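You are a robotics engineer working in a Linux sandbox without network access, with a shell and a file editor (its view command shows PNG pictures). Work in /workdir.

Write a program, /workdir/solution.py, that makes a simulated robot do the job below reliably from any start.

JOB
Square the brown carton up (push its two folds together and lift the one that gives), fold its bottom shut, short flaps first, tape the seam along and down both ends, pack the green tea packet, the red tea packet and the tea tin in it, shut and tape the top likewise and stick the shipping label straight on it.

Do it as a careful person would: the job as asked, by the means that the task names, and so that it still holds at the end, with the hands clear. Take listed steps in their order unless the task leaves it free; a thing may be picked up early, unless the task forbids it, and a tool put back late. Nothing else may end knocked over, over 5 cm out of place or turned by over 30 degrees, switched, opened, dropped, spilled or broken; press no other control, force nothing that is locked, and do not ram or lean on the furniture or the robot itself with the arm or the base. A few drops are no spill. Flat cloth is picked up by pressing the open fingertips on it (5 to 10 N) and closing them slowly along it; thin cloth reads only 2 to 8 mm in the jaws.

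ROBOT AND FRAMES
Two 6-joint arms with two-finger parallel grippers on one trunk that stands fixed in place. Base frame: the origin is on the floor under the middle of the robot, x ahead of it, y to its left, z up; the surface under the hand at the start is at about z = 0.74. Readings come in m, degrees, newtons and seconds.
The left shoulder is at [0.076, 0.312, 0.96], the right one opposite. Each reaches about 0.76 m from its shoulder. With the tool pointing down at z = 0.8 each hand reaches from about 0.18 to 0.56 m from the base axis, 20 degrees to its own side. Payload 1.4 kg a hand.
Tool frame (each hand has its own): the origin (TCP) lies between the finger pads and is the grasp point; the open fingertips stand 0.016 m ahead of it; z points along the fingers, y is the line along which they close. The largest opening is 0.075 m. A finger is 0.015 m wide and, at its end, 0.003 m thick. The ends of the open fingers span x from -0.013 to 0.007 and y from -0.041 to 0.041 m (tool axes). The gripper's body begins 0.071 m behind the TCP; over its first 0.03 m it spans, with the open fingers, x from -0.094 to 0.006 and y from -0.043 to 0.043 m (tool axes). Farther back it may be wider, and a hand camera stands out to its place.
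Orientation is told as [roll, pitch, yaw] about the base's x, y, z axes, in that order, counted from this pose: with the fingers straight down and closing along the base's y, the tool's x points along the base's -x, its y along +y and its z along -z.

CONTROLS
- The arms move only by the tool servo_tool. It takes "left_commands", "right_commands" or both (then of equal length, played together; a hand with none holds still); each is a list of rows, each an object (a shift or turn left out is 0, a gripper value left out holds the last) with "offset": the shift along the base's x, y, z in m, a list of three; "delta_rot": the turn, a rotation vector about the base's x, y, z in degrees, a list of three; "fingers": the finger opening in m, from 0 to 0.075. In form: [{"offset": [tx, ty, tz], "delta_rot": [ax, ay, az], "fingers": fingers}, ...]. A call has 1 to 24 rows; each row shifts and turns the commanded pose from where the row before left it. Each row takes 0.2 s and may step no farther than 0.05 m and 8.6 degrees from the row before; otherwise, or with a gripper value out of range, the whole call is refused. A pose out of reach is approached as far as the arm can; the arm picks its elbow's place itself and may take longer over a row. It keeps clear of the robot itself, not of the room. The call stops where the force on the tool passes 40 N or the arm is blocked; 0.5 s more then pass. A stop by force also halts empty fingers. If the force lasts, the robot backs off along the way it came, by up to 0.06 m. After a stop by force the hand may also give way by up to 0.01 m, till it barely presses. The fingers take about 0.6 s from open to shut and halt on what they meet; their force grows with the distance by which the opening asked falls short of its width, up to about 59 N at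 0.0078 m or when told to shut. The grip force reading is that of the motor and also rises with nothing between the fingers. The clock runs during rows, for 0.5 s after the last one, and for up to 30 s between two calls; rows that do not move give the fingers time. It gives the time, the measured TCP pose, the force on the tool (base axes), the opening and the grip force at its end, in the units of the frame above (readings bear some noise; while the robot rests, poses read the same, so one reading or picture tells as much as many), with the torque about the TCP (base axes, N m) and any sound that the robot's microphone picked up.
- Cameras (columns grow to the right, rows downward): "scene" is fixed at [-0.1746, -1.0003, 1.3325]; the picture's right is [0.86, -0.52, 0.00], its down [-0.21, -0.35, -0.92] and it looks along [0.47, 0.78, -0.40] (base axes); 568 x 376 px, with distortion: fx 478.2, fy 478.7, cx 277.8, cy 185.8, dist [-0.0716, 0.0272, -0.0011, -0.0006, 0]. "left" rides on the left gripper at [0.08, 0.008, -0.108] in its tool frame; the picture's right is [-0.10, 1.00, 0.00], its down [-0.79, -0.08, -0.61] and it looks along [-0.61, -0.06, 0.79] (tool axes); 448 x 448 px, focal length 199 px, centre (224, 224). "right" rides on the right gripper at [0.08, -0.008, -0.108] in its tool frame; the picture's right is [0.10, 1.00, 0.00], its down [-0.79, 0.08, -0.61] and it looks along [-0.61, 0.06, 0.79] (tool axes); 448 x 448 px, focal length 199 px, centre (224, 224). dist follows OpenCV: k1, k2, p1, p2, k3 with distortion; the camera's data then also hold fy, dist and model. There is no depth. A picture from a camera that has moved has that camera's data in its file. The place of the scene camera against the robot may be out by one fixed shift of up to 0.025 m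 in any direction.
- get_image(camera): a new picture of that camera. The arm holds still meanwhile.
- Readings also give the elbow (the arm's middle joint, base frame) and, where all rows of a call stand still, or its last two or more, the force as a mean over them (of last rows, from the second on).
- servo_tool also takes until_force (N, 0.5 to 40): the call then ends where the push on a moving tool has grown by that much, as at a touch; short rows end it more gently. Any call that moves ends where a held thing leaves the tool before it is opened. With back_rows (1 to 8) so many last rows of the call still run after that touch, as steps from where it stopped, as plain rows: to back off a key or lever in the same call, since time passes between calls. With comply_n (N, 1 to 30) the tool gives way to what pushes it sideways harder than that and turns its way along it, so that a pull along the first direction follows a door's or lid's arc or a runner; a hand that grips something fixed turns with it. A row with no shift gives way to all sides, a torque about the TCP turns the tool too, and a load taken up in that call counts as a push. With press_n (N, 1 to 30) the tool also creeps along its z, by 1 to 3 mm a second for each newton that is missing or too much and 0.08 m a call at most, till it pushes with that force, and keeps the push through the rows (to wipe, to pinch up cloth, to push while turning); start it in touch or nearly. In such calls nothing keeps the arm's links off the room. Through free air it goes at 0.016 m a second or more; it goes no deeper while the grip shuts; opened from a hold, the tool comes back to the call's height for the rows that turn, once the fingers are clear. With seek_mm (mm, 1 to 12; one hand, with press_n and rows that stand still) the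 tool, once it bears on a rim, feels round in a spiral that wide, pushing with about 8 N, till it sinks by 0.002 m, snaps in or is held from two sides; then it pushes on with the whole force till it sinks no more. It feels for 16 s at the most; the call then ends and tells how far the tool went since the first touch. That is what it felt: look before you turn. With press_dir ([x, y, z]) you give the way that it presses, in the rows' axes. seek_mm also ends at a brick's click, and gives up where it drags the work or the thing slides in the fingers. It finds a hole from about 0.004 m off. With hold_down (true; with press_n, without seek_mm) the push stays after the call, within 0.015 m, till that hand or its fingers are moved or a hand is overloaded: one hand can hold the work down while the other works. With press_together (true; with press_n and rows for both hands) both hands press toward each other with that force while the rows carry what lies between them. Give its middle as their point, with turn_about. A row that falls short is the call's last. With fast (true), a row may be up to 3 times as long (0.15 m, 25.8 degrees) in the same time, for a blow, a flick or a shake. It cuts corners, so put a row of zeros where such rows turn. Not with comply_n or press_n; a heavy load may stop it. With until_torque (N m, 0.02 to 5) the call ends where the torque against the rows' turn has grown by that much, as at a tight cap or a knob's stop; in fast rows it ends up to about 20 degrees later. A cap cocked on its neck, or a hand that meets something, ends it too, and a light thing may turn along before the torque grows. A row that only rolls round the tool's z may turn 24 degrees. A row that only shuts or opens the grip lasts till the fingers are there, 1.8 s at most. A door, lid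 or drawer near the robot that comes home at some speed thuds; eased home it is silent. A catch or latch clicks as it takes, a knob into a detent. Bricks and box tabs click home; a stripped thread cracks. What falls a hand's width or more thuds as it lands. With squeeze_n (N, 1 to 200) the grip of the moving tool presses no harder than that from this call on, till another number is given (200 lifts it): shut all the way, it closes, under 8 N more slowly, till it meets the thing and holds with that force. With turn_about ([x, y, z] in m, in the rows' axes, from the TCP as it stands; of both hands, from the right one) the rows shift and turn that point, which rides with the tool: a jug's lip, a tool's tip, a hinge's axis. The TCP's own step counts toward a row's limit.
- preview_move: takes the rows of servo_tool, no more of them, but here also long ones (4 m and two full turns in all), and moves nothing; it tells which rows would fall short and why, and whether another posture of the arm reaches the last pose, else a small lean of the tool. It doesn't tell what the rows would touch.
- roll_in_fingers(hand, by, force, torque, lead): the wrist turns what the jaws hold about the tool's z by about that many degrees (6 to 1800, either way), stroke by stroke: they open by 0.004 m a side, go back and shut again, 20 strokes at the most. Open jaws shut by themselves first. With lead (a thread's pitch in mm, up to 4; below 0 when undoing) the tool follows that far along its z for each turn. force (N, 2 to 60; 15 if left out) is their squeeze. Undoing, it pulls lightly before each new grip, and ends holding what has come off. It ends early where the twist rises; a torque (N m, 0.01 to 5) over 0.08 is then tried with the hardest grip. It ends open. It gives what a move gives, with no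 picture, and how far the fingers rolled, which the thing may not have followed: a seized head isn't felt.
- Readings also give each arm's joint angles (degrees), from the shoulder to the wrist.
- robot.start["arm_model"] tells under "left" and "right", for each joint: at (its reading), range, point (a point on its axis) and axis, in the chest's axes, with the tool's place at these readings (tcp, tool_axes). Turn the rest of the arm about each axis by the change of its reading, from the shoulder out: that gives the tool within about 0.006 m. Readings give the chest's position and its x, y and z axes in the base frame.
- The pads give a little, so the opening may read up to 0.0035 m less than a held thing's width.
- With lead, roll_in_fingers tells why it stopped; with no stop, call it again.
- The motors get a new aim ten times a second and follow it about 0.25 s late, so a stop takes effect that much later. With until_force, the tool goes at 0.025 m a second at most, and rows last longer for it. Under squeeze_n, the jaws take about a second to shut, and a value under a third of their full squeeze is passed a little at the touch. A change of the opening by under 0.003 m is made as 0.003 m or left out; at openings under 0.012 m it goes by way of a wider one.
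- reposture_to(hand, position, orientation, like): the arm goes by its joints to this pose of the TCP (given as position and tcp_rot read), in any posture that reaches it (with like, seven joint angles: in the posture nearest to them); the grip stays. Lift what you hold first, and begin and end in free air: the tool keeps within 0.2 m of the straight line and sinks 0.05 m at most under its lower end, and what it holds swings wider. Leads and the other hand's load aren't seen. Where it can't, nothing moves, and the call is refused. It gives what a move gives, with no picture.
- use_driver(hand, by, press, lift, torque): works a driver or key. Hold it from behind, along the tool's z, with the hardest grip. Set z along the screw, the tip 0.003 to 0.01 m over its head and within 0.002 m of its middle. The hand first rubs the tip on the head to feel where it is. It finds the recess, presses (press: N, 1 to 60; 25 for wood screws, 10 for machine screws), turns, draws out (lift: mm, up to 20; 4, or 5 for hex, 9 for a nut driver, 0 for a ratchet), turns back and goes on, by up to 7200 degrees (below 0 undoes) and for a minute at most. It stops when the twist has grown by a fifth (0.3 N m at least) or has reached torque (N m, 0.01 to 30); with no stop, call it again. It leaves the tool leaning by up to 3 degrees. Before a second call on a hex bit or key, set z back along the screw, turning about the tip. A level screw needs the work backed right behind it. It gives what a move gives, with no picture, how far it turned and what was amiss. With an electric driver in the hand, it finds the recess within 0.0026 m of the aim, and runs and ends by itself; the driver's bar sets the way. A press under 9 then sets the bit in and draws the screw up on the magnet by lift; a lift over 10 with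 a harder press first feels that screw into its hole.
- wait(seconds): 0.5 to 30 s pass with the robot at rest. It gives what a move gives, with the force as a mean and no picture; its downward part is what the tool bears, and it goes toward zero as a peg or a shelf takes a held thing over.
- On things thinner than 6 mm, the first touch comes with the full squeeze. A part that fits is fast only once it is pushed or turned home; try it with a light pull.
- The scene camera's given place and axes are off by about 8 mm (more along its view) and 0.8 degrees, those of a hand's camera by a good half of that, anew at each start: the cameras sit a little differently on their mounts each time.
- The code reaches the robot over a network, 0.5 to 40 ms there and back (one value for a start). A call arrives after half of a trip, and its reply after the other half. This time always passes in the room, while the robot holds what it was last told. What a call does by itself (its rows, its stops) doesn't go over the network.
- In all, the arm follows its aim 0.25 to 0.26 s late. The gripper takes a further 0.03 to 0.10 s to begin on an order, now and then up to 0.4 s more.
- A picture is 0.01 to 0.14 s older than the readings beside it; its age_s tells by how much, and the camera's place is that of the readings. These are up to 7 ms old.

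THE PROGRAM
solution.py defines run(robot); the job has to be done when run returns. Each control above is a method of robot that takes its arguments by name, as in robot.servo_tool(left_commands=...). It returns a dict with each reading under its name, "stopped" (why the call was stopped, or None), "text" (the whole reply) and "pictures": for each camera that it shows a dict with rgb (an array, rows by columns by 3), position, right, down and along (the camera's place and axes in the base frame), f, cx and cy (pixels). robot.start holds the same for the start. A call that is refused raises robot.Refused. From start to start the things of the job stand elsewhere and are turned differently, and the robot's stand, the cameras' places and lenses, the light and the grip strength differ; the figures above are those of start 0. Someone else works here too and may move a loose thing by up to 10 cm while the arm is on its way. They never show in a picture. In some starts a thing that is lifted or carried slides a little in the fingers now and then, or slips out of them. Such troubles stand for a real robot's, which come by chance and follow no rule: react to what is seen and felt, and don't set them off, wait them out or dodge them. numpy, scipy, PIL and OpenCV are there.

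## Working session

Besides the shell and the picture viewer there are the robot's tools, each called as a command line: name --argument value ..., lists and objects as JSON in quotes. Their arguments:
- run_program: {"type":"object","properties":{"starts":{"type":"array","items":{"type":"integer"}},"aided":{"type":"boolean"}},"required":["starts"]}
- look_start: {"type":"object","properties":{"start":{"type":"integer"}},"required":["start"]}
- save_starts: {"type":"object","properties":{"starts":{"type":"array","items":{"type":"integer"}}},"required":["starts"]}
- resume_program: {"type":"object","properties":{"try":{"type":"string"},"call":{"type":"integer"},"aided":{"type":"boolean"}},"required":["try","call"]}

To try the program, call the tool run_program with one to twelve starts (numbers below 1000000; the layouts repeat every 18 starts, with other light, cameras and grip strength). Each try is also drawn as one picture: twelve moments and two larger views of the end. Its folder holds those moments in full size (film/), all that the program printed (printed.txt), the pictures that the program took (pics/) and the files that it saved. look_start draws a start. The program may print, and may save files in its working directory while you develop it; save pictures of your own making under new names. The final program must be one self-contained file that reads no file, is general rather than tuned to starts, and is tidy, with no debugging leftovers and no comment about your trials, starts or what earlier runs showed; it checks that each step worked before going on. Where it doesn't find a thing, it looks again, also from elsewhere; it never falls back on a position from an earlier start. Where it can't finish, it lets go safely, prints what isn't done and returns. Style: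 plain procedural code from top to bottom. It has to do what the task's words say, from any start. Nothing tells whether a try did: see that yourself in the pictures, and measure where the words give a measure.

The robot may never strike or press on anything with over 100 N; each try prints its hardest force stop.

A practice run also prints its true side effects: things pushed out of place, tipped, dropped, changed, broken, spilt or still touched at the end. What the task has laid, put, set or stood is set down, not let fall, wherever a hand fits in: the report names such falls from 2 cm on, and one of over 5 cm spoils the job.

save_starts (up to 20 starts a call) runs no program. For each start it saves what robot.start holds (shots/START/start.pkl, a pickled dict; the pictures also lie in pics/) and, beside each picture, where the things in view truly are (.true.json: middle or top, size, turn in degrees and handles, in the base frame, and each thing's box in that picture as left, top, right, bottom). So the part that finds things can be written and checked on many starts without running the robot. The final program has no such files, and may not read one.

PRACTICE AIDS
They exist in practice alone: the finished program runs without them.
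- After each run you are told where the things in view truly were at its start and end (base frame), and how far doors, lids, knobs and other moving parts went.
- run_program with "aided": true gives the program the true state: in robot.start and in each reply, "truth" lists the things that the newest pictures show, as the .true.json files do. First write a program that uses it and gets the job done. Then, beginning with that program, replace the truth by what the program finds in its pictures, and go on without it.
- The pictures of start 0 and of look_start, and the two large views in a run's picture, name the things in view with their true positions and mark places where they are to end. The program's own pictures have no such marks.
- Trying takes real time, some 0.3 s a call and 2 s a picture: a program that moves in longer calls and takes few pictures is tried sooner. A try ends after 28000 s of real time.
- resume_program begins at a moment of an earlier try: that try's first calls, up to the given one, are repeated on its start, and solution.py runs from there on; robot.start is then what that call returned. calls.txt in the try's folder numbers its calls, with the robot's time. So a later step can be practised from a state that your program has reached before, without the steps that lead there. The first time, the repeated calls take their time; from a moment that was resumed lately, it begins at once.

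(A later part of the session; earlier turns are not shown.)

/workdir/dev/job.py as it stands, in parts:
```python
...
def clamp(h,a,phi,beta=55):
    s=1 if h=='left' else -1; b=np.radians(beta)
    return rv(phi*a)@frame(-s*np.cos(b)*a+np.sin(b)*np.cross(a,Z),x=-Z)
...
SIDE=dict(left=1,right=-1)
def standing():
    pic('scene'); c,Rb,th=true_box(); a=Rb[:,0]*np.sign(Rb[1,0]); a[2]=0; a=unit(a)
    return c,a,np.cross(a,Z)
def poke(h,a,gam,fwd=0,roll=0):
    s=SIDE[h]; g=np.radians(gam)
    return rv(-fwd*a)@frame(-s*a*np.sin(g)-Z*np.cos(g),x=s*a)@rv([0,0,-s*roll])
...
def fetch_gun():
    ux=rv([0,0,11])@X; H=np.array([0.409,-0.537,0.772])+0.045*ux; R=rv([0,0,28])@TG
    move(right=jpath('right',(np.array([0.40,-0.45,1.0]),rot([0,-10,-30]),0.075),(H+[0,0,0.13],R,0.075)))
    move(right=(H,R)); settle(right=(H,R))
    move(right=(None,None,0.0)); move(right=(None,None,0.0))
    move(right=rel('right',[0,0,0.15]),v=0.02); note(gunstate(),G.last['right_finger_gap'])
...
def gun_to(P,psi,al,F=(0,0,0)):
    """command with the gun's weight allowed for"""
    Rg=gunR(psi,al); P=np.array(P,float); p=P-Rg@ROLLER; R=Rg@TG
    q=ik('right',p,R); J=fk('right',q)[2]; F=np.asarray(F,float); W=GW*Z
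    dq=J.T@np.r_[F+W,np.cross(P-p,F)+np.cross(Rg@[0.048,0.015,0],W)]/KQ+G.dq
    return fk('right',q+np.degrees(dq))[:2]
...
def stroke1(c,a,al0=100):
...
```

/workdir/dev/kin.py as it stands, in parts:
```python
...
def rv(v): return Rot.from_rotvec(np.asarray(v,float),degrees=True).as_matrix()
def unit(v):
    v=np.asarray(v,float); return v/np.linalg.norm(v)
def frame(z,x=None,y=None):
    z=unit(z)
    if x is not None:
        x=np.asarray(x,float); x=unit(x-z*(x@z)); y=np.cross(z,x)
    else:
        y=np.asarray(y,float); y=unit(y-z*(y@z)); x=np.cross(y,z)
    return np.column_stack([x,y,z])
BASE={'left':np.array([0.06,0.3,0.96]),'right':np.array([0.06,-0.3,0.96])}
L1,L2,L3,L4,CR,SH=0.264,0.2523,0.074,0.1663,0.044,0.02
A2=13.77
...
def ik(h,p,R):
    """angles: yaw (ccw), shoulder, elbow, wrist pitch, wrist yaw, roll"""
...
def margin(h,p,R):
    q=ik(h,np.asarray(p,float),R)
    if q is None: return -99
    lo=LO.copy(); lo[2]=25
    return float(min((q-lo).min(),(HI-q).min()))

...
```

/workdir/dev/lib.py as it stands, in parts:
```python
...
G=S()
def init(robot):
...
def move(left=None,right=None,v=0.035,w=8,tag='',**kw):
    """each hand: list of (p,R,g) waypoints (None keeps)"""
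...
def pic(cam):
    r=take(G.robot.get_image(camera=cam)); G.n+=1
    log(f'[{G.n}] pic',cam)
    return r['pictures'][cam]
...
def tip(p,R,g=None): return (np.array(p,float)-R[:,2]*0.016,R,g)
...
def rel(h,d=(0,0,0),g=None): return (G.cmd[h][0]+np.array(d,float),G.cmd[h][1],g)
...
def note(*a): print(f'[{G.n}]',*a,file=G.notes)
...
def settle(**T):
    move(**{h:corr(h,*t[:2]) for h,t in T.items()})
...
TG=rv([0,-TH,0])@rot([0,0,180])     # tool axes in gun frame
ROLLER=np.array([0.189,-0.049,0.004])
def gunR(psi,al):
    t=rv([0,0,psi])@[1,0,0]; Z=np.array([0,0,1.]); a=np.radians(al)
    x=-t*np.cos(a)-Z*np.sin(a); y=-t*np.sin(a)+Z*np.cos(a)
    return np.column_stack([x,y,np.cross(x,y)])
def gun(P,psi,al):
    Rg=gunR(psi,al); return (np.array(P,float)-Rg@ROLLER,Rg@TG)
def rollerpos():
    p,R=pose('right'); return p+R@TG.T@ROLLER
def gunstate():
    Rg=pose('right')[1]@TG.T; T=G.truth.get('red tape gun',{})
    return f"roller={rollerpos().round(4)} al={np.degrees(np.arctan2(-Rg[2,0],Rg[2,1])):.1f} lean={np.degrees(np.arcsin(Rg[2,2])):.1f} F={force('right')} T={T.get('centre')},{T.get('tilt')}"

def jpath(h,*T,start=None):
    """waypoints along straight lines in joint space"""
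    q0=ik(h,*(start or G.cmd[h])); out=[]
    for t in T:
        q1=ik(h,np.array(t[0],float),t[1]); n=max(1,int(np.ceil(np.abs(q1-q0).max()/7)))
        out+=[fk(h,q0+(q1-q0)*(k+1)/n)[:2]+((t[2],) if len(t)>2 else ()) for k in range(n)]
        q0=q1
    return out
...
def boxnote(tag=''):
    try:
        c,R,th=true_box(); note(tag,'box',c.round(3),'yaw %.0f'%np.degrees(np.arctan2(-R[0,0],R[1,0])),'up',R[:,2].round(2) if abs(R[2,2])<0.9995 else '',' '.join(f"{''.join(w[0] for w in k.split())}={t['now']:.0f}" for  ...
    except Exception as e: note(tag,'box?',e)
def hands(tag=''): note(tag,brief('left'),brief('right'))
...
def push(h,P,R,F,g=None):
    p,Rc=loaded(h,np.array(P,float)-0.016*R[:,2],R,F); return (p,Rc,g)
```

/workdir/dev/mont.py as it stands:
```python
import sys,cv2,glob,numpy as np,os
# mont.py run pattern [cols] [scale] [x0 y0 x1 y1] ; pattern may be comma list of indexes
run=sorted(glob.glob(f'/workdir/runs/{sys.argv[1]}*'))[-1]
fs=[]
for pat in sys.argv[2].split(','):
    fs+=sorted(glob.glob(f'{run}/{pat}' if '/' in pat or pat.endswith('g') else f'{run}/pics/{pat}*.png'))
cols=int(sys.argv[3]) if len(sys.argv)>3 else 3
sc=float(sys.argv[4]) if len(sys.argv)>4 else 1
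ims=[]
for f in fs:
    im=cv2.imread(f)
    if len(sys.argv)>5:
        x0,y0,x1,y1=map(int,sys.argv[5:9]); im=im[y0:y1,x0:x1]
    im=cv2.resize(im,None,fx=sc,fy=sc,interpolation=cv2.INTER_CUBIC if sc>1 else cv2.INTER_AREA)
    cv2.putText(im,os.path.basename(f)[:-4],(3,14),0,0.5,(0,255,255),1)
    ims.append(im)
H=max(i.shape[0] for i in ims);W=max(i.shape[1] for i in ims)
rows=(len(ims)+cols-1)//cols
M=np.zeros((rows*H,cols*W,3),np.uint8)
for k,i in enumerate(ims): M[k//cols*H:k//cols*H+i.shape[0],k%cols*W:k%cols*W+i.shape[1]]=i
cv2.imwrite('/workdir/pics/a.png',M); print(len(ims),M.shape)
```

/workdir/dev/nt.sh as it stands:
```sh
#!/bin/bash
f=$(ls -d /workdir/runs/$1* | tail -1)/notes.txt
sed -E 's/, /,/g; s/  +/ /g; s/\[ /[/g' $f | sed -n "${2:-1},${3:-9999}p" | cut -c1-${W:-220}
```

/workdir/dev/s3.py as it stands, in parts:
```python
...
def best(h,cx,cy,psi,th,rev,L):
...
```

View /workdir/pics/a.png

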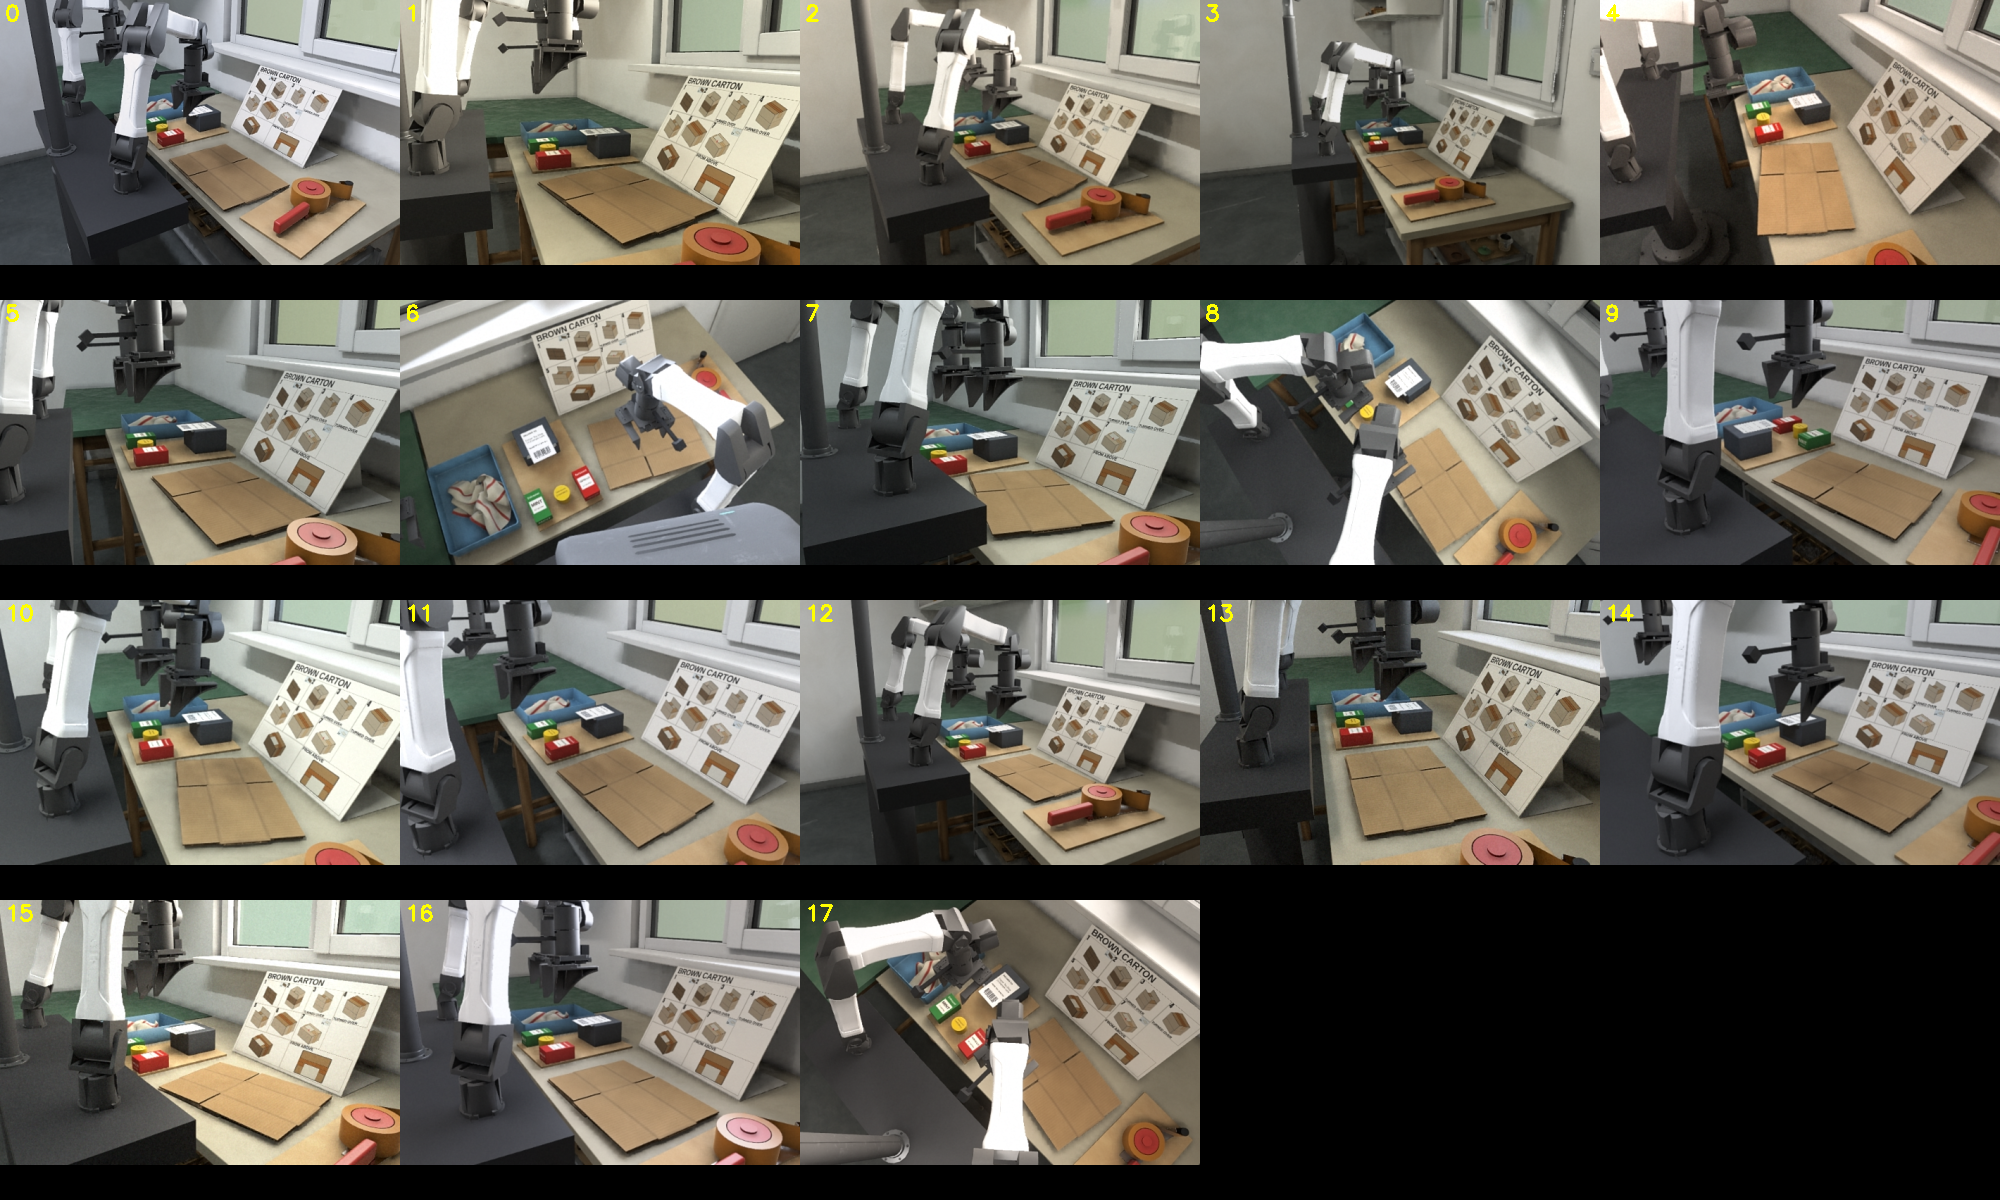

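```bash
cd /workdir; cat > dev/col.py <<'E'
from lib import *
def seg(a,b,r,n): return [[*(np.array(a,float)+(np.array(b,float)-a)*k),r] for k in np.linspace(0,1,n)]
def handballs(g):
    y=g/2
    B=[]
    for s in (-1,1):
        B+=[[-0.003,s*(y+0.002),0.010,0.006],[-0.008,s*(y+0.004),-0.005,0.011],[-0.017,s*(y+0.007),-0.025,0.018],[-0.014,s*(y+0.009),-0.052,0.018],[-0.045,s*(y+0.009),-0.052,0.019]]
        B+=[[x,s*0.025,-0.09,0.022] for x in (-0.075,-0.044,-0.013)]
    B+=seg([-0.044,0,-0.12],[-0.044,0,-0.19],0.037,3)+seg([0.02,0,-0.115],[0.085,0,-0.113],0.016,4)
    return np.array(B)
def balls(h,p,R,g=0.0):
    q=ik(h,p,R)
    a,q2,q3,q4=np.radians(q[:4]); e=np.array([np.cos(a),np.sin(a),0])
    d=lambda t: np.sin(t)*e+np.cos(t)*Z
    P2=BASE[h]+SH*e; P3=P2+L1*d(q2); P4=P3+L2*d(q2+q3-np.radians(A2)); W=P4+L3*d(q2+q3+q4)
    H=handballs(g); H[:,:3]=p+H[:,:3]@R.T
    return np.vstack([H,seg(P2,P3,0.045,5),seg(P3,P4,0.042,6),seg(P4,W,0.04,3)])
GUN=np.array(seg([-0.06,0,0],[0.05,0,0],0.02,6)+[[0.118+0.03*np.cos(t),0.024+0.03*np.sin(t),0.005,0.033] for t in np.arange(6)*np.pi/3]+[[0.2355,-0.034,z,0.014] for z in (-0.015,0.0,0.02)]+seg([0.07,-0.02,-0.02],[0.22,-0.03,-0.02],0.016,5))
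GUN[:,:3]-=np.array([0.2355,-0.034,0.004])
def gunballs(P,psi,al):
    B=GUN.copy(); B[:,:3]=P+B[:,:3]@gunR(psi,al).T; return B
def gap(A,B): return (np.linalg.norm(A[:,None,:3]-B[None,:,:3],axis=2)-A[:,None,3]-B[None,:,3]).min()
def boxgap(A,c,a,half):
    f=np.cross(a,Z); L=np.abs((A[:,:3]-c)@np.column_stack([a,f,Z]))-half
    return (np.linalg.norm(np.maximum(L,0),axis=1)+np.minimum(L.max(1),0)-A[:,3])
E
cat > dev/s6.py <<'E'
from col import *
import sys
for top in (0.9195,0.848):
  for cx,cy in ((0.42,-0.15),(0.37,-0.27),(0.47,-0.2),(0.52,-0.31),(0.33,-0.2)):
    for psi in (115,130,145,160):
      out=[]
      for alast in (20,40):
        a=rv([0,0,psi])@X; f=np.cross(a,Z); c=np.array([cx,cy,top])
        st=[(-0.122,-0.055,90),(-0.122,0.0,90),(-0.05,0.012,75),(0,0.012,65),(0.05,0.012,55),(0.11,0.012,alast+5),(0.12,-0.055,alast)]
        m=[margin('right',*gun(c+s*a+z*Z,psi,al)) for s,z,al in st]
        if min(m)<0: out.append(f'al{alast}: m={np.round(m).astype(int)}'); continue
        RB=[np.vstack([balls('right',*gun(c+s*a+z*Z,psi,al),0.022),gunballs(c+s*a+z*Z,psi,al)]) for s,z,al in st[2:]]
        self_=min(gap(balls('right',*gun(c+s*a+z*Z,psi,al),0.022)[:23],balls('right',*gun(c+s*a+z*Z,psi,al),0.022)[23:28]) for s,z,al in st)
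        RB=np.vstack(RB); best=(-9,)
        for sh in (-0.03,0.02,0.07):
          for tilt in (25,40,55):
            for head in range(-120,-10,15):
              for roll in (-90,-45,0,45,90):
                z=np.sin(np.radians(tilt))*(rv([0,0,head])@X)-np.cos(np.radians(tilt))*Z
                R=frame(z,x=-Z)@rv([0,0,roll]); p=c+sh*a+0.058*f-0.016*z
                mm=margin('left',p,R)
                if mm<6: continue
                B=balls('left',p,R); 
                if boxgap(B,c-0.09*Z,a,[.11,.08,.09])[[k for k in range(len(B)) if k not in (0,1,8,9)]].min()<0.002: continue
                g=gap(B[[k for k in range(len(B)) if k not in (0,1,8,9)]],RB)
                if g>best[0]: best=(round(g,3),sh,tilt,head,roll,round(mm))
        out.append(f'al{alast}: m={min(m):.0f} self={self_:.2f} {best}')
      print(top,(cx,cy),psi,' | '.join(out).replace('np.float64',''),flush=True)
E
cd dev; timeout 550 python3 s6.py
```

```text
0.9195 (0.42, -0.15) 115 al20: m=14 self=0.20 ((0.003), 0.07, 55, -90, -45, 42) | al40: m=25 self=0.20 ((-0.013), 0.07, 55, -90, -45, 42)
0.9195 (0.42, -0.15) 130 al20: m=21 self=0.18 ((0.028), 0.07, 55, -105, -90, 35) | al40: m=34 self=0.18 ((0.036), 0.07, 55, -105, -90, 35)
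0.9195 (0.42, -0.15) 145 al20: m=22 self=0.12 ((0.038), -0.03, 55, -90, -90, 27) | al40: m=27 self=0.12 ((0.038), -0.03, 55, -90, -90, 27)
0.9195 (0.42, -0.15) 160 al20: m=[ 25 -99  33  43  46  19   2] | al40: m=[ 25 -99  33  43  46  36  16]
0.9195 (0.37, -0.27) 115 al20: m=10 self=0.13 ((0.016), 0.07, 55, -90, -45, 45) | al40: m=22 self=0.12 ((0.026), 0.07, 55, -105, -45, 17)
0.9195 (0.37, -0.27) 130 al20: m=11 self=0.06 ((0.036), 0.07, 55, -105, -90, 33) | al40: m=25 self=0.06 ((0.036), 0.07, 55, -105, -90, 33)
0.9195 (0.37, -0.27) 145 al20: m=7 self=0.00 ((0.038), -0.03, 55, -90, -90, 8) | al40: m=13 self=0.02 ((0.038), -0.03, 55, -90, -90, 8)
0.9195 (0.37, -0.27) 160 al20: m=[-11 -99  10  20  20 -39 -10] | al40: m=[-11 -99  10  20  20  10 -35]
0.9195 (0.47, -0.2) 115 al20: m=22 self=0.21 ((-0.021), 0.07, 55, -75, 0, 49) | al40: m=34 self=0.21 ((-0.013), 0.07, 55, -90, 0, 31)
0.9195 (0.47, -0.2) 130 al20: m=30 self=0.17 ((0.026), 0.07, 55, -90, -45, 32) | al40: m=37 self=0.17 ((0.026), 0.07, 55, -90, -45, 32)
0.9195 (0.47, -0.2) 145 al20: m=[29 -4 40 53 49 24 11] | al40: m=[29 -4 40 53 49 39 21]
0.9195 (0.47, -0.2) 160 al20: m=[-99 -99  28  33  44  15  -5] | al40: m=[-99 -99  28  33  44  35  15]
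0.9195 (0.52, -0.31) 115 al20: m=29 self=0.19 (-9,) | al40: m=29 self=0.19 (-9,)
0.9195 (0.52, -0.31) 130 al20: m=[  4 -99  42  54  54  26  14] | al40: m=[  4 -99  42  54  54  42  25]
0.9195 (0.52, -0.31) 145 al20: m=[-99 -99  29  35  45  16  -4] | al40: m=[-99 -99  29  35  45  37  16]
0.9195 (0.52, -0.31) 160 al20: m=[-99 -99 -99  21  22  18 -11] | al40: m=[-99 -99 -99  21  22  24  20]
0.9195 (0.33, -0.2) 115 al20: m=6 self=0.13 ((0.022), 0.07, 55, -105, -45, 40) | al40: m=16 self=0.13 ((0.025), 0.07, 55, -105, -45, 40)
0.9195 (0.33, -0.2) 130 al20: m=7 self=0.11 ((0.038), -0.03, 55, -105, -90, 15) | al40: m=19 self=0.10 ((0.038), -0.03, 55, -105, -90, 15)
0.9195 (0.33, -0.2) 145 al20: m=7 self=0.05 ((0.038), -0.03, 55, -90, -90, 50) | al40: m=20 self=0.04 ((0.038), -0.03, 55, -90, -90, 50)
0.9195 (0.33, -0.2) 160 al20: m=6 self=-0.01 ((0.038), -0.03, 55, -75, -90, 48) | al40: m=11 self=0.01 ((0.038), -0.03, 55, -75, -90, 48)
0.848 (0.42, -0.15) 115 al20: m=14 self=0.18 ((0.016), 0.07, 55, -90, -45, 42) | al40: m=25 self=0.18 ((-0.001), 0.07, 55, -105, -90, 31)
0.848 (0.42, -0.15) 130 al20: m=21 self=0.17 ((0.036), 0.07, 55, -105, -90, 35) | al40: m=34 self=0.17 ((0.037), 0.02, 55, -105, -90, 17)
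0.848 (0.42, -0.15) 145 al20: m=14 self=0.12 ((0.038), -0.03, 55, -90, -90, 35) | al40: m=16 self=0.11 ((0.038), -0.03, 55, -90, -90, 35)
0.848 (0.42, -0.15) 160 al20: m=[25 25 33 43 29  4 -9] | al40: m=1 self=0.03 ((0.038), -0.03, 55, -75, -90, 54)
0.848 (0.37, -0.27) 115 al20: m=10 self=0.09 ((0.026), 0.07, 55, -105, -45, 30) | al40: m=22 self=0.09 ((0.026), 0.07, 55, -105, -45, 30)
0.848 (0.37, -0.27) 130 al20: m=11 self=0.06 ((0.036), 0.07, 55, -105, -90, 40) | al40: m=12 self=0.05 ((0.036), 0.07, 55, -105, -90, 40)
0.848 (0.37, -0.27) 145 al20: m=4 self=0.00 ((0.038), -0.03, 55, -90, -90, 20) | al40: m=3 self=0.01 ((0.038), -0.03, 55, -90, -90, 20)
0.848 (0.37, -0.27) 160 al20: m=[ 11  -4  20  20  20 -16  13] | al40: m=[ 11  -4  20  20  20   5 -14]
0.848 (0.47, -0.2) 115 al20: m=22 self=0.19 ((0.001), 0.07, 55, -90, -45, 29) | al40: m=34 self=0.19 ((-0.005), 0.07, 55, -90, -45, 29)
0.848 (0.47, -0.2) 130 al20: m=20 self=0.17 ((0.026), 0.07, 55, -90, -45, 42) | al40: m=27 self=0.15 ((0.026), 0.02, 55, -90, -45, 9)
0.848 (0.47, -0.2) 145 al20: m=[29 29 40 48 33 11 -1] | al40: m=9 self=0.08 ((0.037), 0.02, 55, -90, -90, 24)
0.848 (0.47, -0.2) 160 al20: m=[ -99  -99   28   33   34   -1 -101] | al40: m=[-99 -99  28  33  34  18  -2]
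0.848 (0.52, -0.31) 115 al20: m=20 self=0.18 ((-0.036), 0.07, 55, -45, -45, 16) | al40: m=33 self=0.17 ((-0.039), 0.07, 55, -45, -45, 16)
0.848 (0.52, -0.31) 130 al20: m=[30 14 42 54 38 15  0] | al40: m=13 self=0.10 ((-0.019), 0.07, 55, -60, -45, 20)
0.848 (0.52, -0.31) 145 al20: m=[-99 -99  29  35  39   0 -48] | al40: m=[-99 -99  29  35  39  21   1]
0.848 (0.52, -0.31) 160 al20: m=[-99 -99  17  21  22   1 -76] | al40: m=[-99 -99  17  21  22  24   5]
0.848 (0.33, -0.2) 115 al20: m=6 self=0.09 ((0.026), 0.07, 55, -105, -45, 40) | al40: m=16 self=0.09 ((0.031), 0.07, 55, -120, -90, 32)
0.848 (0.33, -0.2) 130 al20: m=7 self=0.07 ((0.038), -0.03, 55, -105, -90, 26) | al40: m=19 self=0.07 ((0.038), -0.03, 55, -105, -90, 26)
0.848 (0.33, -0.2) 145 al20: m=7 self=0.04 ((0.038), -0.03, 55, -90, -90, 50) | al40: m=14 self=0.04 ((0.038), -0.03, 55, -90, -90, 50)
0.848 (0.33, -0.2) 160 al20: m=6 self=-0.01 ((0.038), -0.03, 55, -75, -90, 48) | al40: m=8 self=-0.00 ((0.038), -0.03, 55, -75, -90, 48)
```

```bash
cd /workdir; cat >> dev/job.py <<'E'
def shift2(target,psi,beta,F=4,phi=45,dz=0.02):
    c,a,f=standing(); P=c+dz*Z; a1=rv([0,0,psi])@X; Q=np.array([*target,P[2]])
    def at(P,a,gap,F): return {h:push(h,P+s*(0.108+gap)*a,clamp(h,a,phi,beta[h]),-s*F*a,0.0) for h,s in SIDE.items()}
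    T=at(P+0.1*Z,a,0.05,0); move(**{h:jpath(h,T[h]) for h in T})
    T=at(P,a,0.02,0); move(**T); settle(**T); E={h:G.cmd[h][0]-T[h][0] for h in T}
    def go(W,**kw): move(**{h:[(w[h][0]+E[h],)+w[h][1:] for w in W] for h in SIDE},**kw)
    go([at(P,a,0,F)],v=0.008)
    go([at(P+(Q-P)*k+0.004*Z,unit(a+(a1-a)*k),0,F) for k in (0.25,0.5,0.75,1)]+[at(Q,a1,0,F)],v=0.01,w=3)
    go([at(Q,a1,0.025,0)],v=0.008); go([at(Q+0.1*Z,a1,0.06,0)]); boxnote('shifted')
def aim(tilt,head,roll):
    z=np.sin(np.radians(tilt))*(rv([0,0,head])@X)-np.cos(np.radians(tilt))*Z
    return frame(z,x=-Z)@rv([0,0,roll])
def hold_flaps2(c,a,s=0.065,F=14):
    R=poke('left',a,45); P=c+s*a+0.054*Z
    move(left=jpath('left',tip(P+0.08*Z,R,0.075))); t=tip(P+0.04*Z,R); move(left=t); settle(left=t)
    E=G.cmd['left'][0]-t[0]
    W=[push('left',P+z*Z,R,-f*Z) for z,f in ((0.02,4),(0.0,8),(0,F))]
    move(left=[(w[0]+E,w[1]) for w in W],v=0.01); hands('held'); boxnote()
E
cat > solution.py <<'E'
import sys; sys.path.insert(0,'/workdir/dev')
from job import *
def run(robot):
    init(robot)
    shift2((0.43,-0.16),130,dict(left=35,right=55))
    c,a,f=standing(); psi=np.degrees(np.arctan2(a[1],a[0]))
    fetch_gun()
    hold_flaps2(c,a,F=11)
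    G.dq=np.radians([0.3,-0.2,0.6,-2.9,-1.8,0.7])
    c0=c; c=c-0.017*f
    def st(tag):
        d=rollerpos()-c0; note(tag,'s %.3f f %.3f z %.3f'%(d@a,d@f,d[2]),gunstate().split('] ',1)[1]); boxnote()
    stroke1(c,a,85)
    move(left=[rel('left',[0,0,0.02]),rel('left',0.01*a+0.04*Z,0.0)],v=0.01); boxnote('left off')
    R=aim(52,-100,-70); P=c0+0.06*a+0.056*f+0.054*Z
    t=tip(P+0.02*Z,R); move(left=jpath('left',tip(P+0.05*Z,R),t)); settle(left=t); E=G.cmd['left'][0]-t[0]
    w=push('left',P,R,-12*Z); move(left=(w[0]+E,w[1]),v=0.01); hands('holding'); pic('scene'); pic('left')
    for s,al in ((0.01,65),(0.04,55),(0.07,45),(0.095,40)):
        move(right=gun_to(c+s*a+0.064*Z,psi,al,-7*Z),v=0.008); st(s)
    pic('scene')
E
sed -i 's/^def run(robot):/def run(robot):/' solution.py; python3 dev/dry.py 027 111 0.423 -0.161 0.866 121
```

```text
Traceback (most recent call last):
  File "/workdir/dev/dry.py", line 26, in <module>
    os.chdir('/tmp'); r=R(); runpy.run_path('/workdir/solution.py')['run'](r); print('ok',G.n,'calls',round(r.t),'s')
                             ~~~~~~~~~~~~~~~~~~~~~~~~~~~~~~~~~~~~~~~~~~~~~^^^
  File "/workdir/solution.py", line 5, in run
    shift2((0.43,-0.16),130,dict(left=35,right=55))
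    ~~~~~~^^^^^^^^^^^^^^^^^^^^^^^^^^^^^^^^^^^^^^^^^
  File "/workdir/dev/job.py", line 205, in shift2
    T=at(P+0.1*Z,a,0.05,0); move(**{h:jpath(h,T[h]) for h in T})
                            ~~~~^^^^^^^^^^^^^^^^^^^^^^^^^^^^^^^^
  File "/workdir/dev/lib.py", line 62, in move
    if margin(h,p,R)<0: note('  !! out of range',h,p,rpy_of(R),ik(h,p,R)); raise RuntimeError('range')
                                                                           ^^^^^^^^^^^^^^^^^^^^^^^^^^^
RuntimeError: range
```

```bash
cd /workdir; tail -2 /tmp/notes.txt; cd dev; python3 - <<'E'
from job import *
c=np.array([0.423,-0.161,0.886])
for h,s in SIDE.items():
  for beta in (25,35,45,55,65):
    for phi in (30,45,60):
      print(h,beta,phi,[round(margin(h,*push(h,c+dz*Z+s*(0.108+g)*(rv([0,0,p])@X),clamp(h,rv([0,0,p])@X,phi,beta),[0,0,0])[:2])) if ik(h,*tip(c+dz*Z+s*(0.108+g)*(rv([0,0,p])@X),clamp(h,rv([0,0,p])@X,phi,beta))[:2]) is not None else -99 for p in (112,130) for g,dz in ((0,0),(0.05,0.1))])
E
```

```text
[1]   !! out of range right [ 0.5012 -0.3091  0.9953] [ 35. -45.  31.] [-15.9832  45.375   46.6885  90.3304 144.5682 -63.0996]
left 25 30 [24, 30, 28, 31]
left 25 45 [34, 34, 34, 32]
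left 25 60 [39, 39, 34, 33]
left 35 30 [35, 34, 41, 40]
left 35 45 [39, 40, 41, 42]
left 35 60 [44, 46, 42, 43]
left 45 30 [40, 40, 35, 33]
left 45 45 [45, 47, 48, 47]
left 45 60 [51, 55, 45, 44]
left 55 30 [48, 48, 29, 28]
left 55 45 [54, 57, 44, 42]
left 55 60 [60, 64, 39, 38]
left 65 30 [41, 42, 26, 26]
left 65 45 [55, 56, 33, 30]
left 65 60 [58, 49, 33, 31]
right 25 30 [-27, -99, -99, -99]
right 25 45 [-26, -99, -99, -99]
right 25 60 [-36, -99, -99, -99]
right 35 30 [8, -34, -99, -99]
right 35 45 [5, -99, -99, -99]
right 35 60 [-5, -99, -99, -99]
right 45 30 [19, 4, -6, -99]
right 45 45 [28, -7, -10, -99]
right 45 60 [15, -99, -99, -99]
right 55 30 [25, 23, 22, -14]
right 55 45 [35, 16, 17, -99]
right 55 60 [31, -4, 3, -99]
right 65 30 [35, 31, 27, 23]
right 65 45 [44, 33, 39, 3]
right 65 60 [42, 12, 21, -99]
```

```bash
cd /workdir; sed -i 's/dict(left=35,right=55))/dict(left=45,right=62),phi=35)/' solution.py; python3 dev/dry.py 027 111 0.423 -0.161 0.866 118; python3 dev/dry.py 027 111 0.43 -0.161 0.866 130 2>&1 | tail -5
```

```text
call 8 right margin 3 [ 0.534 -0.302  0.994] [-15.2196  48.2915  43.445   85.2142 149.5254 -68.266 ]
call 10 right margin 3 [ 0.408 -0.451  0.985] [-26.3457  24.336   73.1551  72.8449  91.6805  19.0011]
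call 11 right margin 7 [ 0.453 -0.528  0.902] [-42.4935  31.5446  88.7971  51.9749 110.6774 110.9102]
call 12 right margin 7 [ 0.453 -0.528  0.772] [-42.4935  45.2042  98.8048  28.3076 110.6774 110.9102]
call 13 right margin 7 [ 0.453 -0.528  0.772] [-42.497   45.2028  98.8074  28.3077 110.6779 110.9064]
call 14 right margin 7 [ 0.453 -0.528  0.772] [-42.497   45.2028  98.8074  28.3077 110.6779 110.9064]
call 15 right margin 7 [ 0.453 -0.528  0.772] [-42.497   45.2028  98.8074  28.3077 110.6779 110.9064]
call 16 right margin 7 [ 0.453 -0.528  0.922] [-42.497   30.4066  85.8752  56.0362 110.6779 110.9064]
    ~~~~^^^^^^^^^^^^^^^^^^^^^^^^^^^^^^^^^
  File "/workdir/dev/lib.py", line 62, in move
    if margin(h,p,R)<0: note('  !! out of range',h,p,rpy_of(R),ik(h,p,R)); raise RuntimeError('range')
                                                                           ^^^^^^^^^^^^^^^^^^^^^^^^^^^
RuntimeError: range/workdir/dev/lib.py:136: RuntimeWarning: invalid value encountered in arcsin
  return f"roller={rollerpos().round(4)} al={np.degrees(np.arctan2(-Rg[2,0],Rg[2,1])):.1f} lean={np.degrees(np.arcsin(Rg[2,2])):.1f} F={force('right')} T={T.get('centre')},{T.get('tilt')}"
Traceback (most recent call last):
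  File "/workdir/dev/dry.py", line 26, in <module>
    os.chdir('/tmp'); r=R(); runpy.run_path('/workdir/solution.py')['run'](r); print('ok',G.n,'calls',round(r.t),'s')
                             ~~~~~~~~~~~~~~~~~~~~~~~~~~~~~~~~~~~~~~~~~~~~~^^^
  File "/workdir/solution.py", line 13, in run
    stroke1(c,a,85)
    ~~~~~~~^^^^^^^^
  File "/workdir/dev/job.py", line 185, in stroke1
    move(right=gun_path(P-0.07*Z,psi,90)); gun_settle(c-0.15*a,psi,al0)
    ~~~~^^^^^^^^^^^^^^^^^^^^^^^^^^^^^^^^^
  File "/workdir/dev/lib.py", line 62, in move
    if margin(h,p,R)<0: note('  !! out of range',h,p,rpy_of(R),ik(h,p,R)); raise RuntimeError('range')
                                                                           ^^^^^^^^^^^^^^^^^^^^^^^^^^^
RuntimeError: range
```

```bash
cd /workdir; tail -1 /tmp/notes.txt; cd dev; python3 - <<'E'
from job import *
c=np.array([0.42,-0.16,0.866]); a=rv([0,0,128])@X
for al in (70,80,85,90,100):
  print(al,[round(margin('right',*gun(c+s*a+z*Z,128,al))) for s,z in ((-0.2,0.05),(-0.17,0.02),(-0.15,0),(-0.12,0),(-0.12,0.055),(-0.1,0.066))])
E
```

```text
[20]   !! out of range right [ 0.4385 -0.4411  0.9545] [ -20.5424   16.0037 -178.3289] [-34.3918  19.6271  93.8666  66.3706 115.8257 141.0498]
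70 [51, 55, 57, 54, 61, 64]
80 [44, 46, 48, 51, 51, 54]
85 [40, 43, 44, 47, 47, 49]
90 [37, 39, 40, 43, 43, 45]
100 [26, 33, 34, 36, 36, 37]
```

```bash
cd /workdir/dev; python3 - <<'E'
from job import *
from col import *
c=np.array([0.42,-0.16,0.866])
for psi in (112,128):
  a=rv([0,0,psi])@X
  for al,s,z in ((90,-0.2,0.05),(85,-0.12,0),(75,-0.05,0.066),(40,0.1,0.066),(30,0.12,0)): print(psi,ik('right',*gun(c+s*a+z*Z,psi,al)).round())
q0=np.array([-42.5,30.4,85.9,56,110.7,110.9]); q1=ik('right',*gun(c-0.2*a+0.05*Z,128,90))
for k in np.linspace(0,1,9):
    p,R,_=fk('right',q0+(q1-q0)*k); print(p.round(3),(p+R@TG.T@ROLLER).round(3))
E
```

```text
112 [-23.   5.  94.  21. 131. -21.]
112 [ -8. -10. 120.   4. 116. -17.]
112 [ 16. -18. 112.  17.  90. -16.]
112 [ 71.  10.  99.  12.  28. -24.]
112 [ 76.  26. 102.  -5.  20. -30.]
128 [-19.  23.  69.  34. 141. -30.]
128 [ -9.   3. 107.  10. 131. -26.]
128 [  9. -15. 109.  18. 112. -25.]
128 [ 75.  -9. 120.   2.  38. -33.]
128 [ 83.   8. 129. -23.  28. -40.]
[ 0.453 -0.528  0.922] [ 0.643 -0.483  0.926]
[ 0.476 -0.502  0.947] [ 0.637 -0.394  0.971]
[ 0.493 -0.476  0.97 ] [ 0.604 -0.318  0.998]
[ 0.506 -0.452  0.991] [ 0.556 -0.264  1.002]
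[ 0.518 -0.431  1.011] [ 0.51  -0.237  0.988]
[ 0.53  -0.412  1.03 ] [ 0.477 -0.237  0.961]
[ 0.544 -0.394  1.051] [ 0.47  -0.257  0.933]
[ 0.56  -0.375  1.075] [ 0.493 -0.288  0.914]
[ 0.576 -0.354  1.105] [ 0.543 -0.318  0.916]
```

```bash
cd /workdir; sed -i 's/    move(right=gun_path(P-0.07\*Z,psi,90)); gun_settle/    move(right=jpath("right",gun_to(P,psi,60))); move(right=gun_path(P-0.07*Z,psi,80)); gun_settle/' dev/job.py; sed -i 's/(0.43,-0.16),130/(0.42,-0.16),128/' solution.py;  python3 dev/dry.py 027 111 0.42 -0.161 0.866 128 2>&1 | tail -4
```

```text
call 14 right margin 7 [ 0.453 -0.528  0.772] [-42.497   45.2028  98.8074  28.3077 110.6779 110.9064]
call 15 right margin 7 [ 0.453 -0.528  0.772] [-42.497   45.2028  98.8074  28.3077 110.6779 110.9064]
call 16 right margin 7 [ 0.453 -0.528  0.922] [-42.497   30.4066  85.8752  56.0362 110.6779 110.9064]
ok 51 calls 75 s
```

resume_program --try "027_start0" --call 111 --aided true

```text
start 0: the program ran to its end; ended at 321 s after 49 calls; force stops 0; side effects: order carton back bottom is still touched; order gun is still touched; picture: runs/038_start0/film.png
truly, at the start (base frame, m): brown carton middle [0.43, -0.141, 0.742], turned -91.0 degrees; tea packet middle [0.379, 0.246, 0.768], turned -91.0 degrees; brown carton inside top [0.385, -0.141, 0.818], turned -91.0 degrees; tea packet middle [0.376, 0.084, 0.768], turned -91.0 degrees; tea tin middle [0.378, 0.165, 0.768], turned -91.0 degrees; shipping label middle [0.548, 0.162, 0.823], turned -91.0 degrees; brown carton left bottom flap middle [0.345, -0.11, 0.748], turned to 0.0 degrees (shut 90.0, open 0.0); brown carton front bottom flap middle [0.341, -0.14, 0.742], turned to 0.0 degrees (shut 90.0, open 0.0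); brown carton left wall middle [0.43, -0.111, 0.748], turned to 2.0 degrees (shut 90.0, open 0.0); brown carton back bottom flap middle [0.339, -0.29, 0.751], turned to 0.0 degrees (shut 90.0, open 0.0); brown carton left top flap middle [0.515, -0.112, 0.748], turned to 0.0 degrees (shut 90.0, open 0.0); brown carton back wall middle [0.427, -0.291, 0.751], turned to 178.0 degrees (shut 90.0, open 0.0); brown carton right bottom flap middle [0.342, -0.32, 0.744], turned to -0.0 degrees (shut 90.0, open 0.0); brown carton front top flap middle [0.519, -0.143, 0.742], turned to 0.0 degrees (shut 90.0, open 0.0); brown carton right wall middle [0.427, -0.321, 0.744], turned to 2.0 degrees (shut 90.0, open 0.0); brown carton back top flap middle [0.516, -0.292, 0.751], turned to 0.0 degrees (shut 90.0, open 0.0)
truly, at the end (base frame, m): brown carton middle [0.359, -0.215, 0.866], turned -51.0 degrees; tea packet middle [0.379, 0.246, 0.768], turned -91.0 degrees; brown carton inside top [0.419, -0.166, 0.911], turned -51.0 degrees; tea packet middle [0.377, 0.084, 0.768], turned -91.0 degrees; tea tin middle [0.378, 0.165, 0.768], turned -91.0 degrees; shipping label middle [0.548, 0.162, 0.823], turned -91.0 degrees; red tape gun middle [0.312, -0.05, 1.065], turned -47.0 degrees; brown carton left bottom flap middle [0.376, -0.115, 0.913], turned to 90.1 degrees (shut 90.0, open 0.0); brown carton back bottom flap middle [0.451, -0.145, 0.917], turned to 90.3 degrees (shut 90.0, open 0.0); brown carton back wall middle [0.481, -0.121, 0.866], turned to 91.6 degrees (shut 90.0, open 0.0); brown carton left wall middle [0.353, -0.085, 0.866], turned to 88.4 degrees (shut 90.0, open 0.0); brown carton front bottom flap middle [0.389, -0.191, 0.917], turned to 90.3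 degrees (shut 90.0, open 0.0); brown carton right bottom flap middle [0.464, -0.22, 0.913], turned to 90.0 degrees (shut 90.0, open 0.0); brown carton back top flap middle [0.482, -0.12, 0.778], turned to -2.1 degrees (shut 90.0, open 0.0); brown carton left top flap middle [0.353, -0.085, 0.781], turned to -0.0 degrees (shut 90.0, open 0.0); brown carton right wall middle [0.488, -0.25, 0.866], turned to 88.4 degrees (shut 90.0, open 0.0)
truly, parts that move: brown carton left bottom flap turns from 90 (shut) to 0 (open) degrees: 0 at the start, 0 to 90.2 on the way, 90.1 at the end; brown carton front bottom flap turns from 90 (shut) to 0 (open) degrees: 0 at the start, 0 to 90.3 on the way, 90.3 at the end; brown carton left wall turns from 90 (shut) to 0 (open) degrees: 2 at the start, 2 to 88.4 on the way, 88.4 at the end; brown carton back bottom flap turns from 90 (shut) to 0 (open) degrees: 0 at the start, 0 to 90.3 on the way, 90.3 at the end; brown carton left top flap turns from 90 (shut) to 0 (open) degrees: 0 at the start, 0 to 0 on the way, -0 at the end; brown carton back wall turns from 90 (shut) to 0 (open) degrees: 178 at the start, 91.6 to 178 on the way, 91.6 at the end; brown carton right bottom flap turns from 90 (shut) to 0 (open) degrees: -0 at the start, -0 to 90 on the way, 90 at the end; brown carton front top flap turns from 90 (shut) to 0 (open) degrees: 0 at the start, 0 to 1 on the way, 1 at the end
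```

```bash
cd /workdir; dev/nt.sh 038; python3 dev/mont.py 038 '*' 4 0.8
```

```text
[0] resumed (np.float64(0.00010000000000000026),'/workdir/runs/027_start0/rec.jsonl')
[8] shifted box [0.423 -0.166 0.866] yaw 39 up bbf=52 fbf=53 lbf=89 rbf=89 th 88.0
[16] roller=[0.6418 -0.492 0.9089] al=114.0 lean=87.9 F=[0.2 -0.7 -6.4] T=[0.49,-0.503,0.912],3 0.0218
[20] held l tip=[0.3865 -0.1219 0.9251] r=[0 -46 -51] F=[-2 3 18] r tip=[0.4535 -0.5304 0.8961] r=[0 20 -153] F=[1 0 -6]
[20] box [0.424 -0.166 0.866] yaw 39 up bbf=90 fbf=90 lbf=90 rbf=90 th 88.4
[25] settled [0.3 -0.4 1.1 -3.6 -0.6 0.9] roller=[0.5117 -0.2966 0.8686] al=83.9 lean=-0.7 F=[4.7 -2.6 -2. ] T=[0.536,-0.333,1.012],92
[26] 2 roller=[0.4965 -0.2677 0.8701] al=83.8 lean=-1.9 F=[5.7 -3.6 -2.9] T=[0.519,-0.309,1.013],93
[27] HEARD rip ['heard']
[27] 5 roller=[0.4955 -0.2644 0.8699] al=84.3 lean=-1.9 F=[2.7 -5.4 -5.3] T=[0.519,-0.309,1.013],93
[28] HEARD rip ['heard']
[28] 0.02 roller=[0.4975 -0.2608 0.8912] al=85.1 lean=-2.5 F=[2.8 -4.9 -7.8] T=[0.521,-0.308,1.034],93
[29] HEARD rip ['heard']
[29] 0.04 roller=[0.4985 -0.2619 0.911 ] al=85.0 lean=-2.5 F=[0. -2. -5.9] T=[0.522,-0.308,1.054],93
[30] HEARD rip ['heard']
[30] 0.054 roller=[0.4928 -0.2489 0.9294] al=82.0 lean=-3.3 F=[5. -1.4 0.1] T=[0.51,-0.288,1.074],94
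[32] -0.118 roller=[0.5004 -0.2736 0.9326] al=92.3 lean=-1.8 F=[-4.5 1.5 -8.2] T=[0.536,-0.329,1.07],93
[33] -0.105 roller=[0.4773 -0.2523 0.9284] al=85.9 lean=-0.6 F=[4.6 -2.1 -0.6] T=[0.505,-0.294,1.071],92
[34] HEARD rip ['heard']
[34] -0.08 roller=[0.47 -0.2341 0.9308] al=74.6 lean=-1.7 F=[3.8 -0.6 3.2] T=[0.477,-0.256,1.079],93
[35] HEARD rip ['heard']
[35] -0.05 roller=[0.4533 -0.2148 0.9314] al=73.6 lean=-1.7 F=[2.5 -1.8 4.1] T=[0.459,-0.235,1.079],92
[36] HEARD rip ['heard']
[36] -0.02 roller=[0.4354 -0.1906 0.9319] al=73.9 lean=-1.9 F=[2.1 -0.4 1.6] T=[0.442,-0.211,1.079],92
[36] box [0.424 -0.167 0.866] yaw 39 up bbf=90 fbf=90 lbf=90 rbf=90 th 88.4
[39] left off box [0.423 -0.166 0.866] yaw 39 up bbf=90 fbf=90 ftf=1 lbf=90 rbf=90 th 88.4
[42] holding l tip=[0.4299 -0.082 0.9199] r=[-50 -14 -23] F=[-2 3 15] r tip=[0.4426 -0.1801 1.1217] r=[-39 -65 75] F=[2 0 3]
[45] HEARD rip ['heard']
[45] 0.01 s 0.015 f -0.001 z 0.067 al=66.2 lean=-3.0 F=[1.5 0.6 3.5] T=[0.405,-0.162,1.081],93
[45] box [0.42 -0.167 0.866] yaw 39 up bbf=90 btf=-2 fbf=90 lbf=90 rbf=90 th 88.4
[46] HEARD rip ['heard']
[46] 0.04 s 0.052 f -0.000 z 0.068 al=57.5 lean=-3.8 F=[-0.9 0.3 3.6] T=[0.368,-0.117,1.079],94
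[46] box [0.42 -0.168 0.866] yaw 39 up bbf=90 btf=-2 fbf=90 lbf=90 rbf=90 th 88.4
[47] HEARD rip,rip ['heard']
[47] 0.07 s 0.081 f -0.003 z 0.066 al=47.6 lean=-3.6 F=[1.6 -0.3 4.5] T=[0.334,-0.076,1.072],94
[47] box [0.42 -0.168 0.866] yaw 39 up bbf=90 btf=-2 fbf=90 lbf=90 rbf=90 th 88.4
[48] HEARD rip ['heard']
[48] 0.095 s 0.101 f -0.008 z 0.066 al=41.5 lean=-2.5 F=[0.5 -2.2 3.9] T=[0.312,-0.05,1.065],93
[48] box [0.42 -0.168 0.866] yaw 39 up bbf=90 btf=-2 fbf=90 lbf=90 rbf=90 th 88.4
8 (716, 1816, 3)
```

View /workdir/pics/a.png

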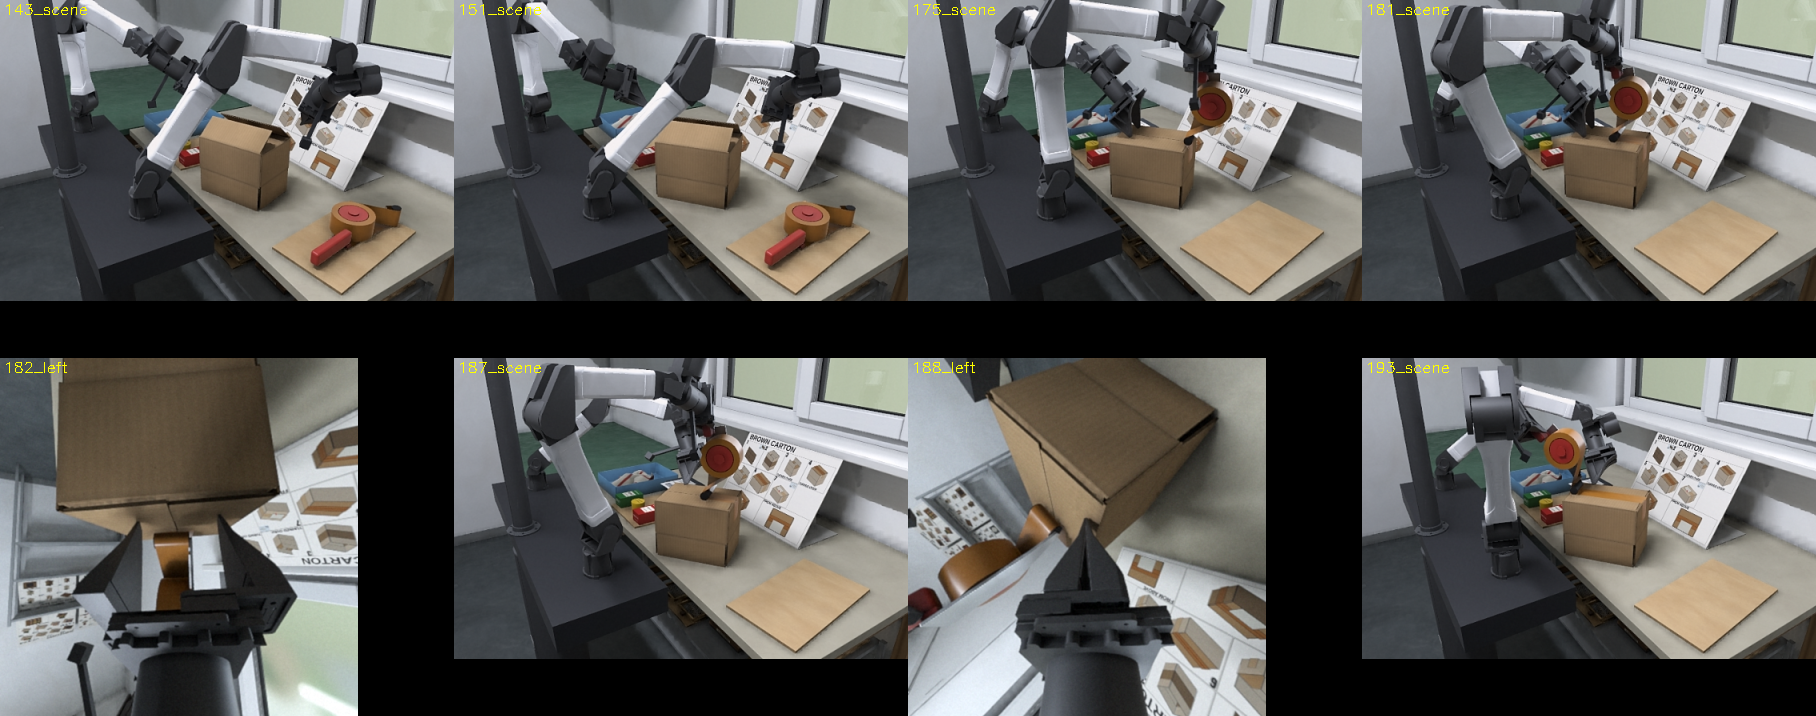

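```bash
cd /workdir; cat > solution.py <<'E'
import sys; sys.path.insert(0,'/workdir/dev')
from job import *
def run(robot):
    init(robot)
    c,a,f=standing(); psi=np.degrees(np.arctan2(a[1],a[0]))
    G.dq=np.radians([0.3,-0.4,1.1,-3.6,-0.6,0.9])
    c0=c; c=c-0.012*f
    def st(tag):
        d=rollerpos()-c0; note(tag,'s %.3f f %.3f z %.3f'%(d@a,d@f,d[2]),gunstate().split('] ',1)[1]); boxnote()
    for s,z,al,F,Fa in ((0.106,0.064,37,3,0),(0.116,0.06,35,0,0),(0.118,0.048,35,0,2),(0.118,0.04,35,0,5),(0.118,0.025,35,0,5),(0.118,0.01,35,0,5),(0.118,-0.005,35,0,5)):
        P=c+s*a+z*Z
        move(right=gun_to(P,psi,al,-F*Z-Fa*a),v=0.006); st(s)
    pic('left')
    for al in (43,51,59,67):
        move(right=gun_to(P,psi,al,-4*a),v=0.008,w=4); st(al)
    for s in (0.14,0.17,0.2,0.23):
        move(right=gun_to(c+s*a+0.02*Z,psi,55),v=0.008,w=4); st('away')
    pic('left')
E
tail -1 runs/038_start0/calls.txt; python3 dev/dry.py 038 160 0.42 -0.168 0.866 129
```

```text
160 321.5 s get_image
ok 18 calls 19 s
```

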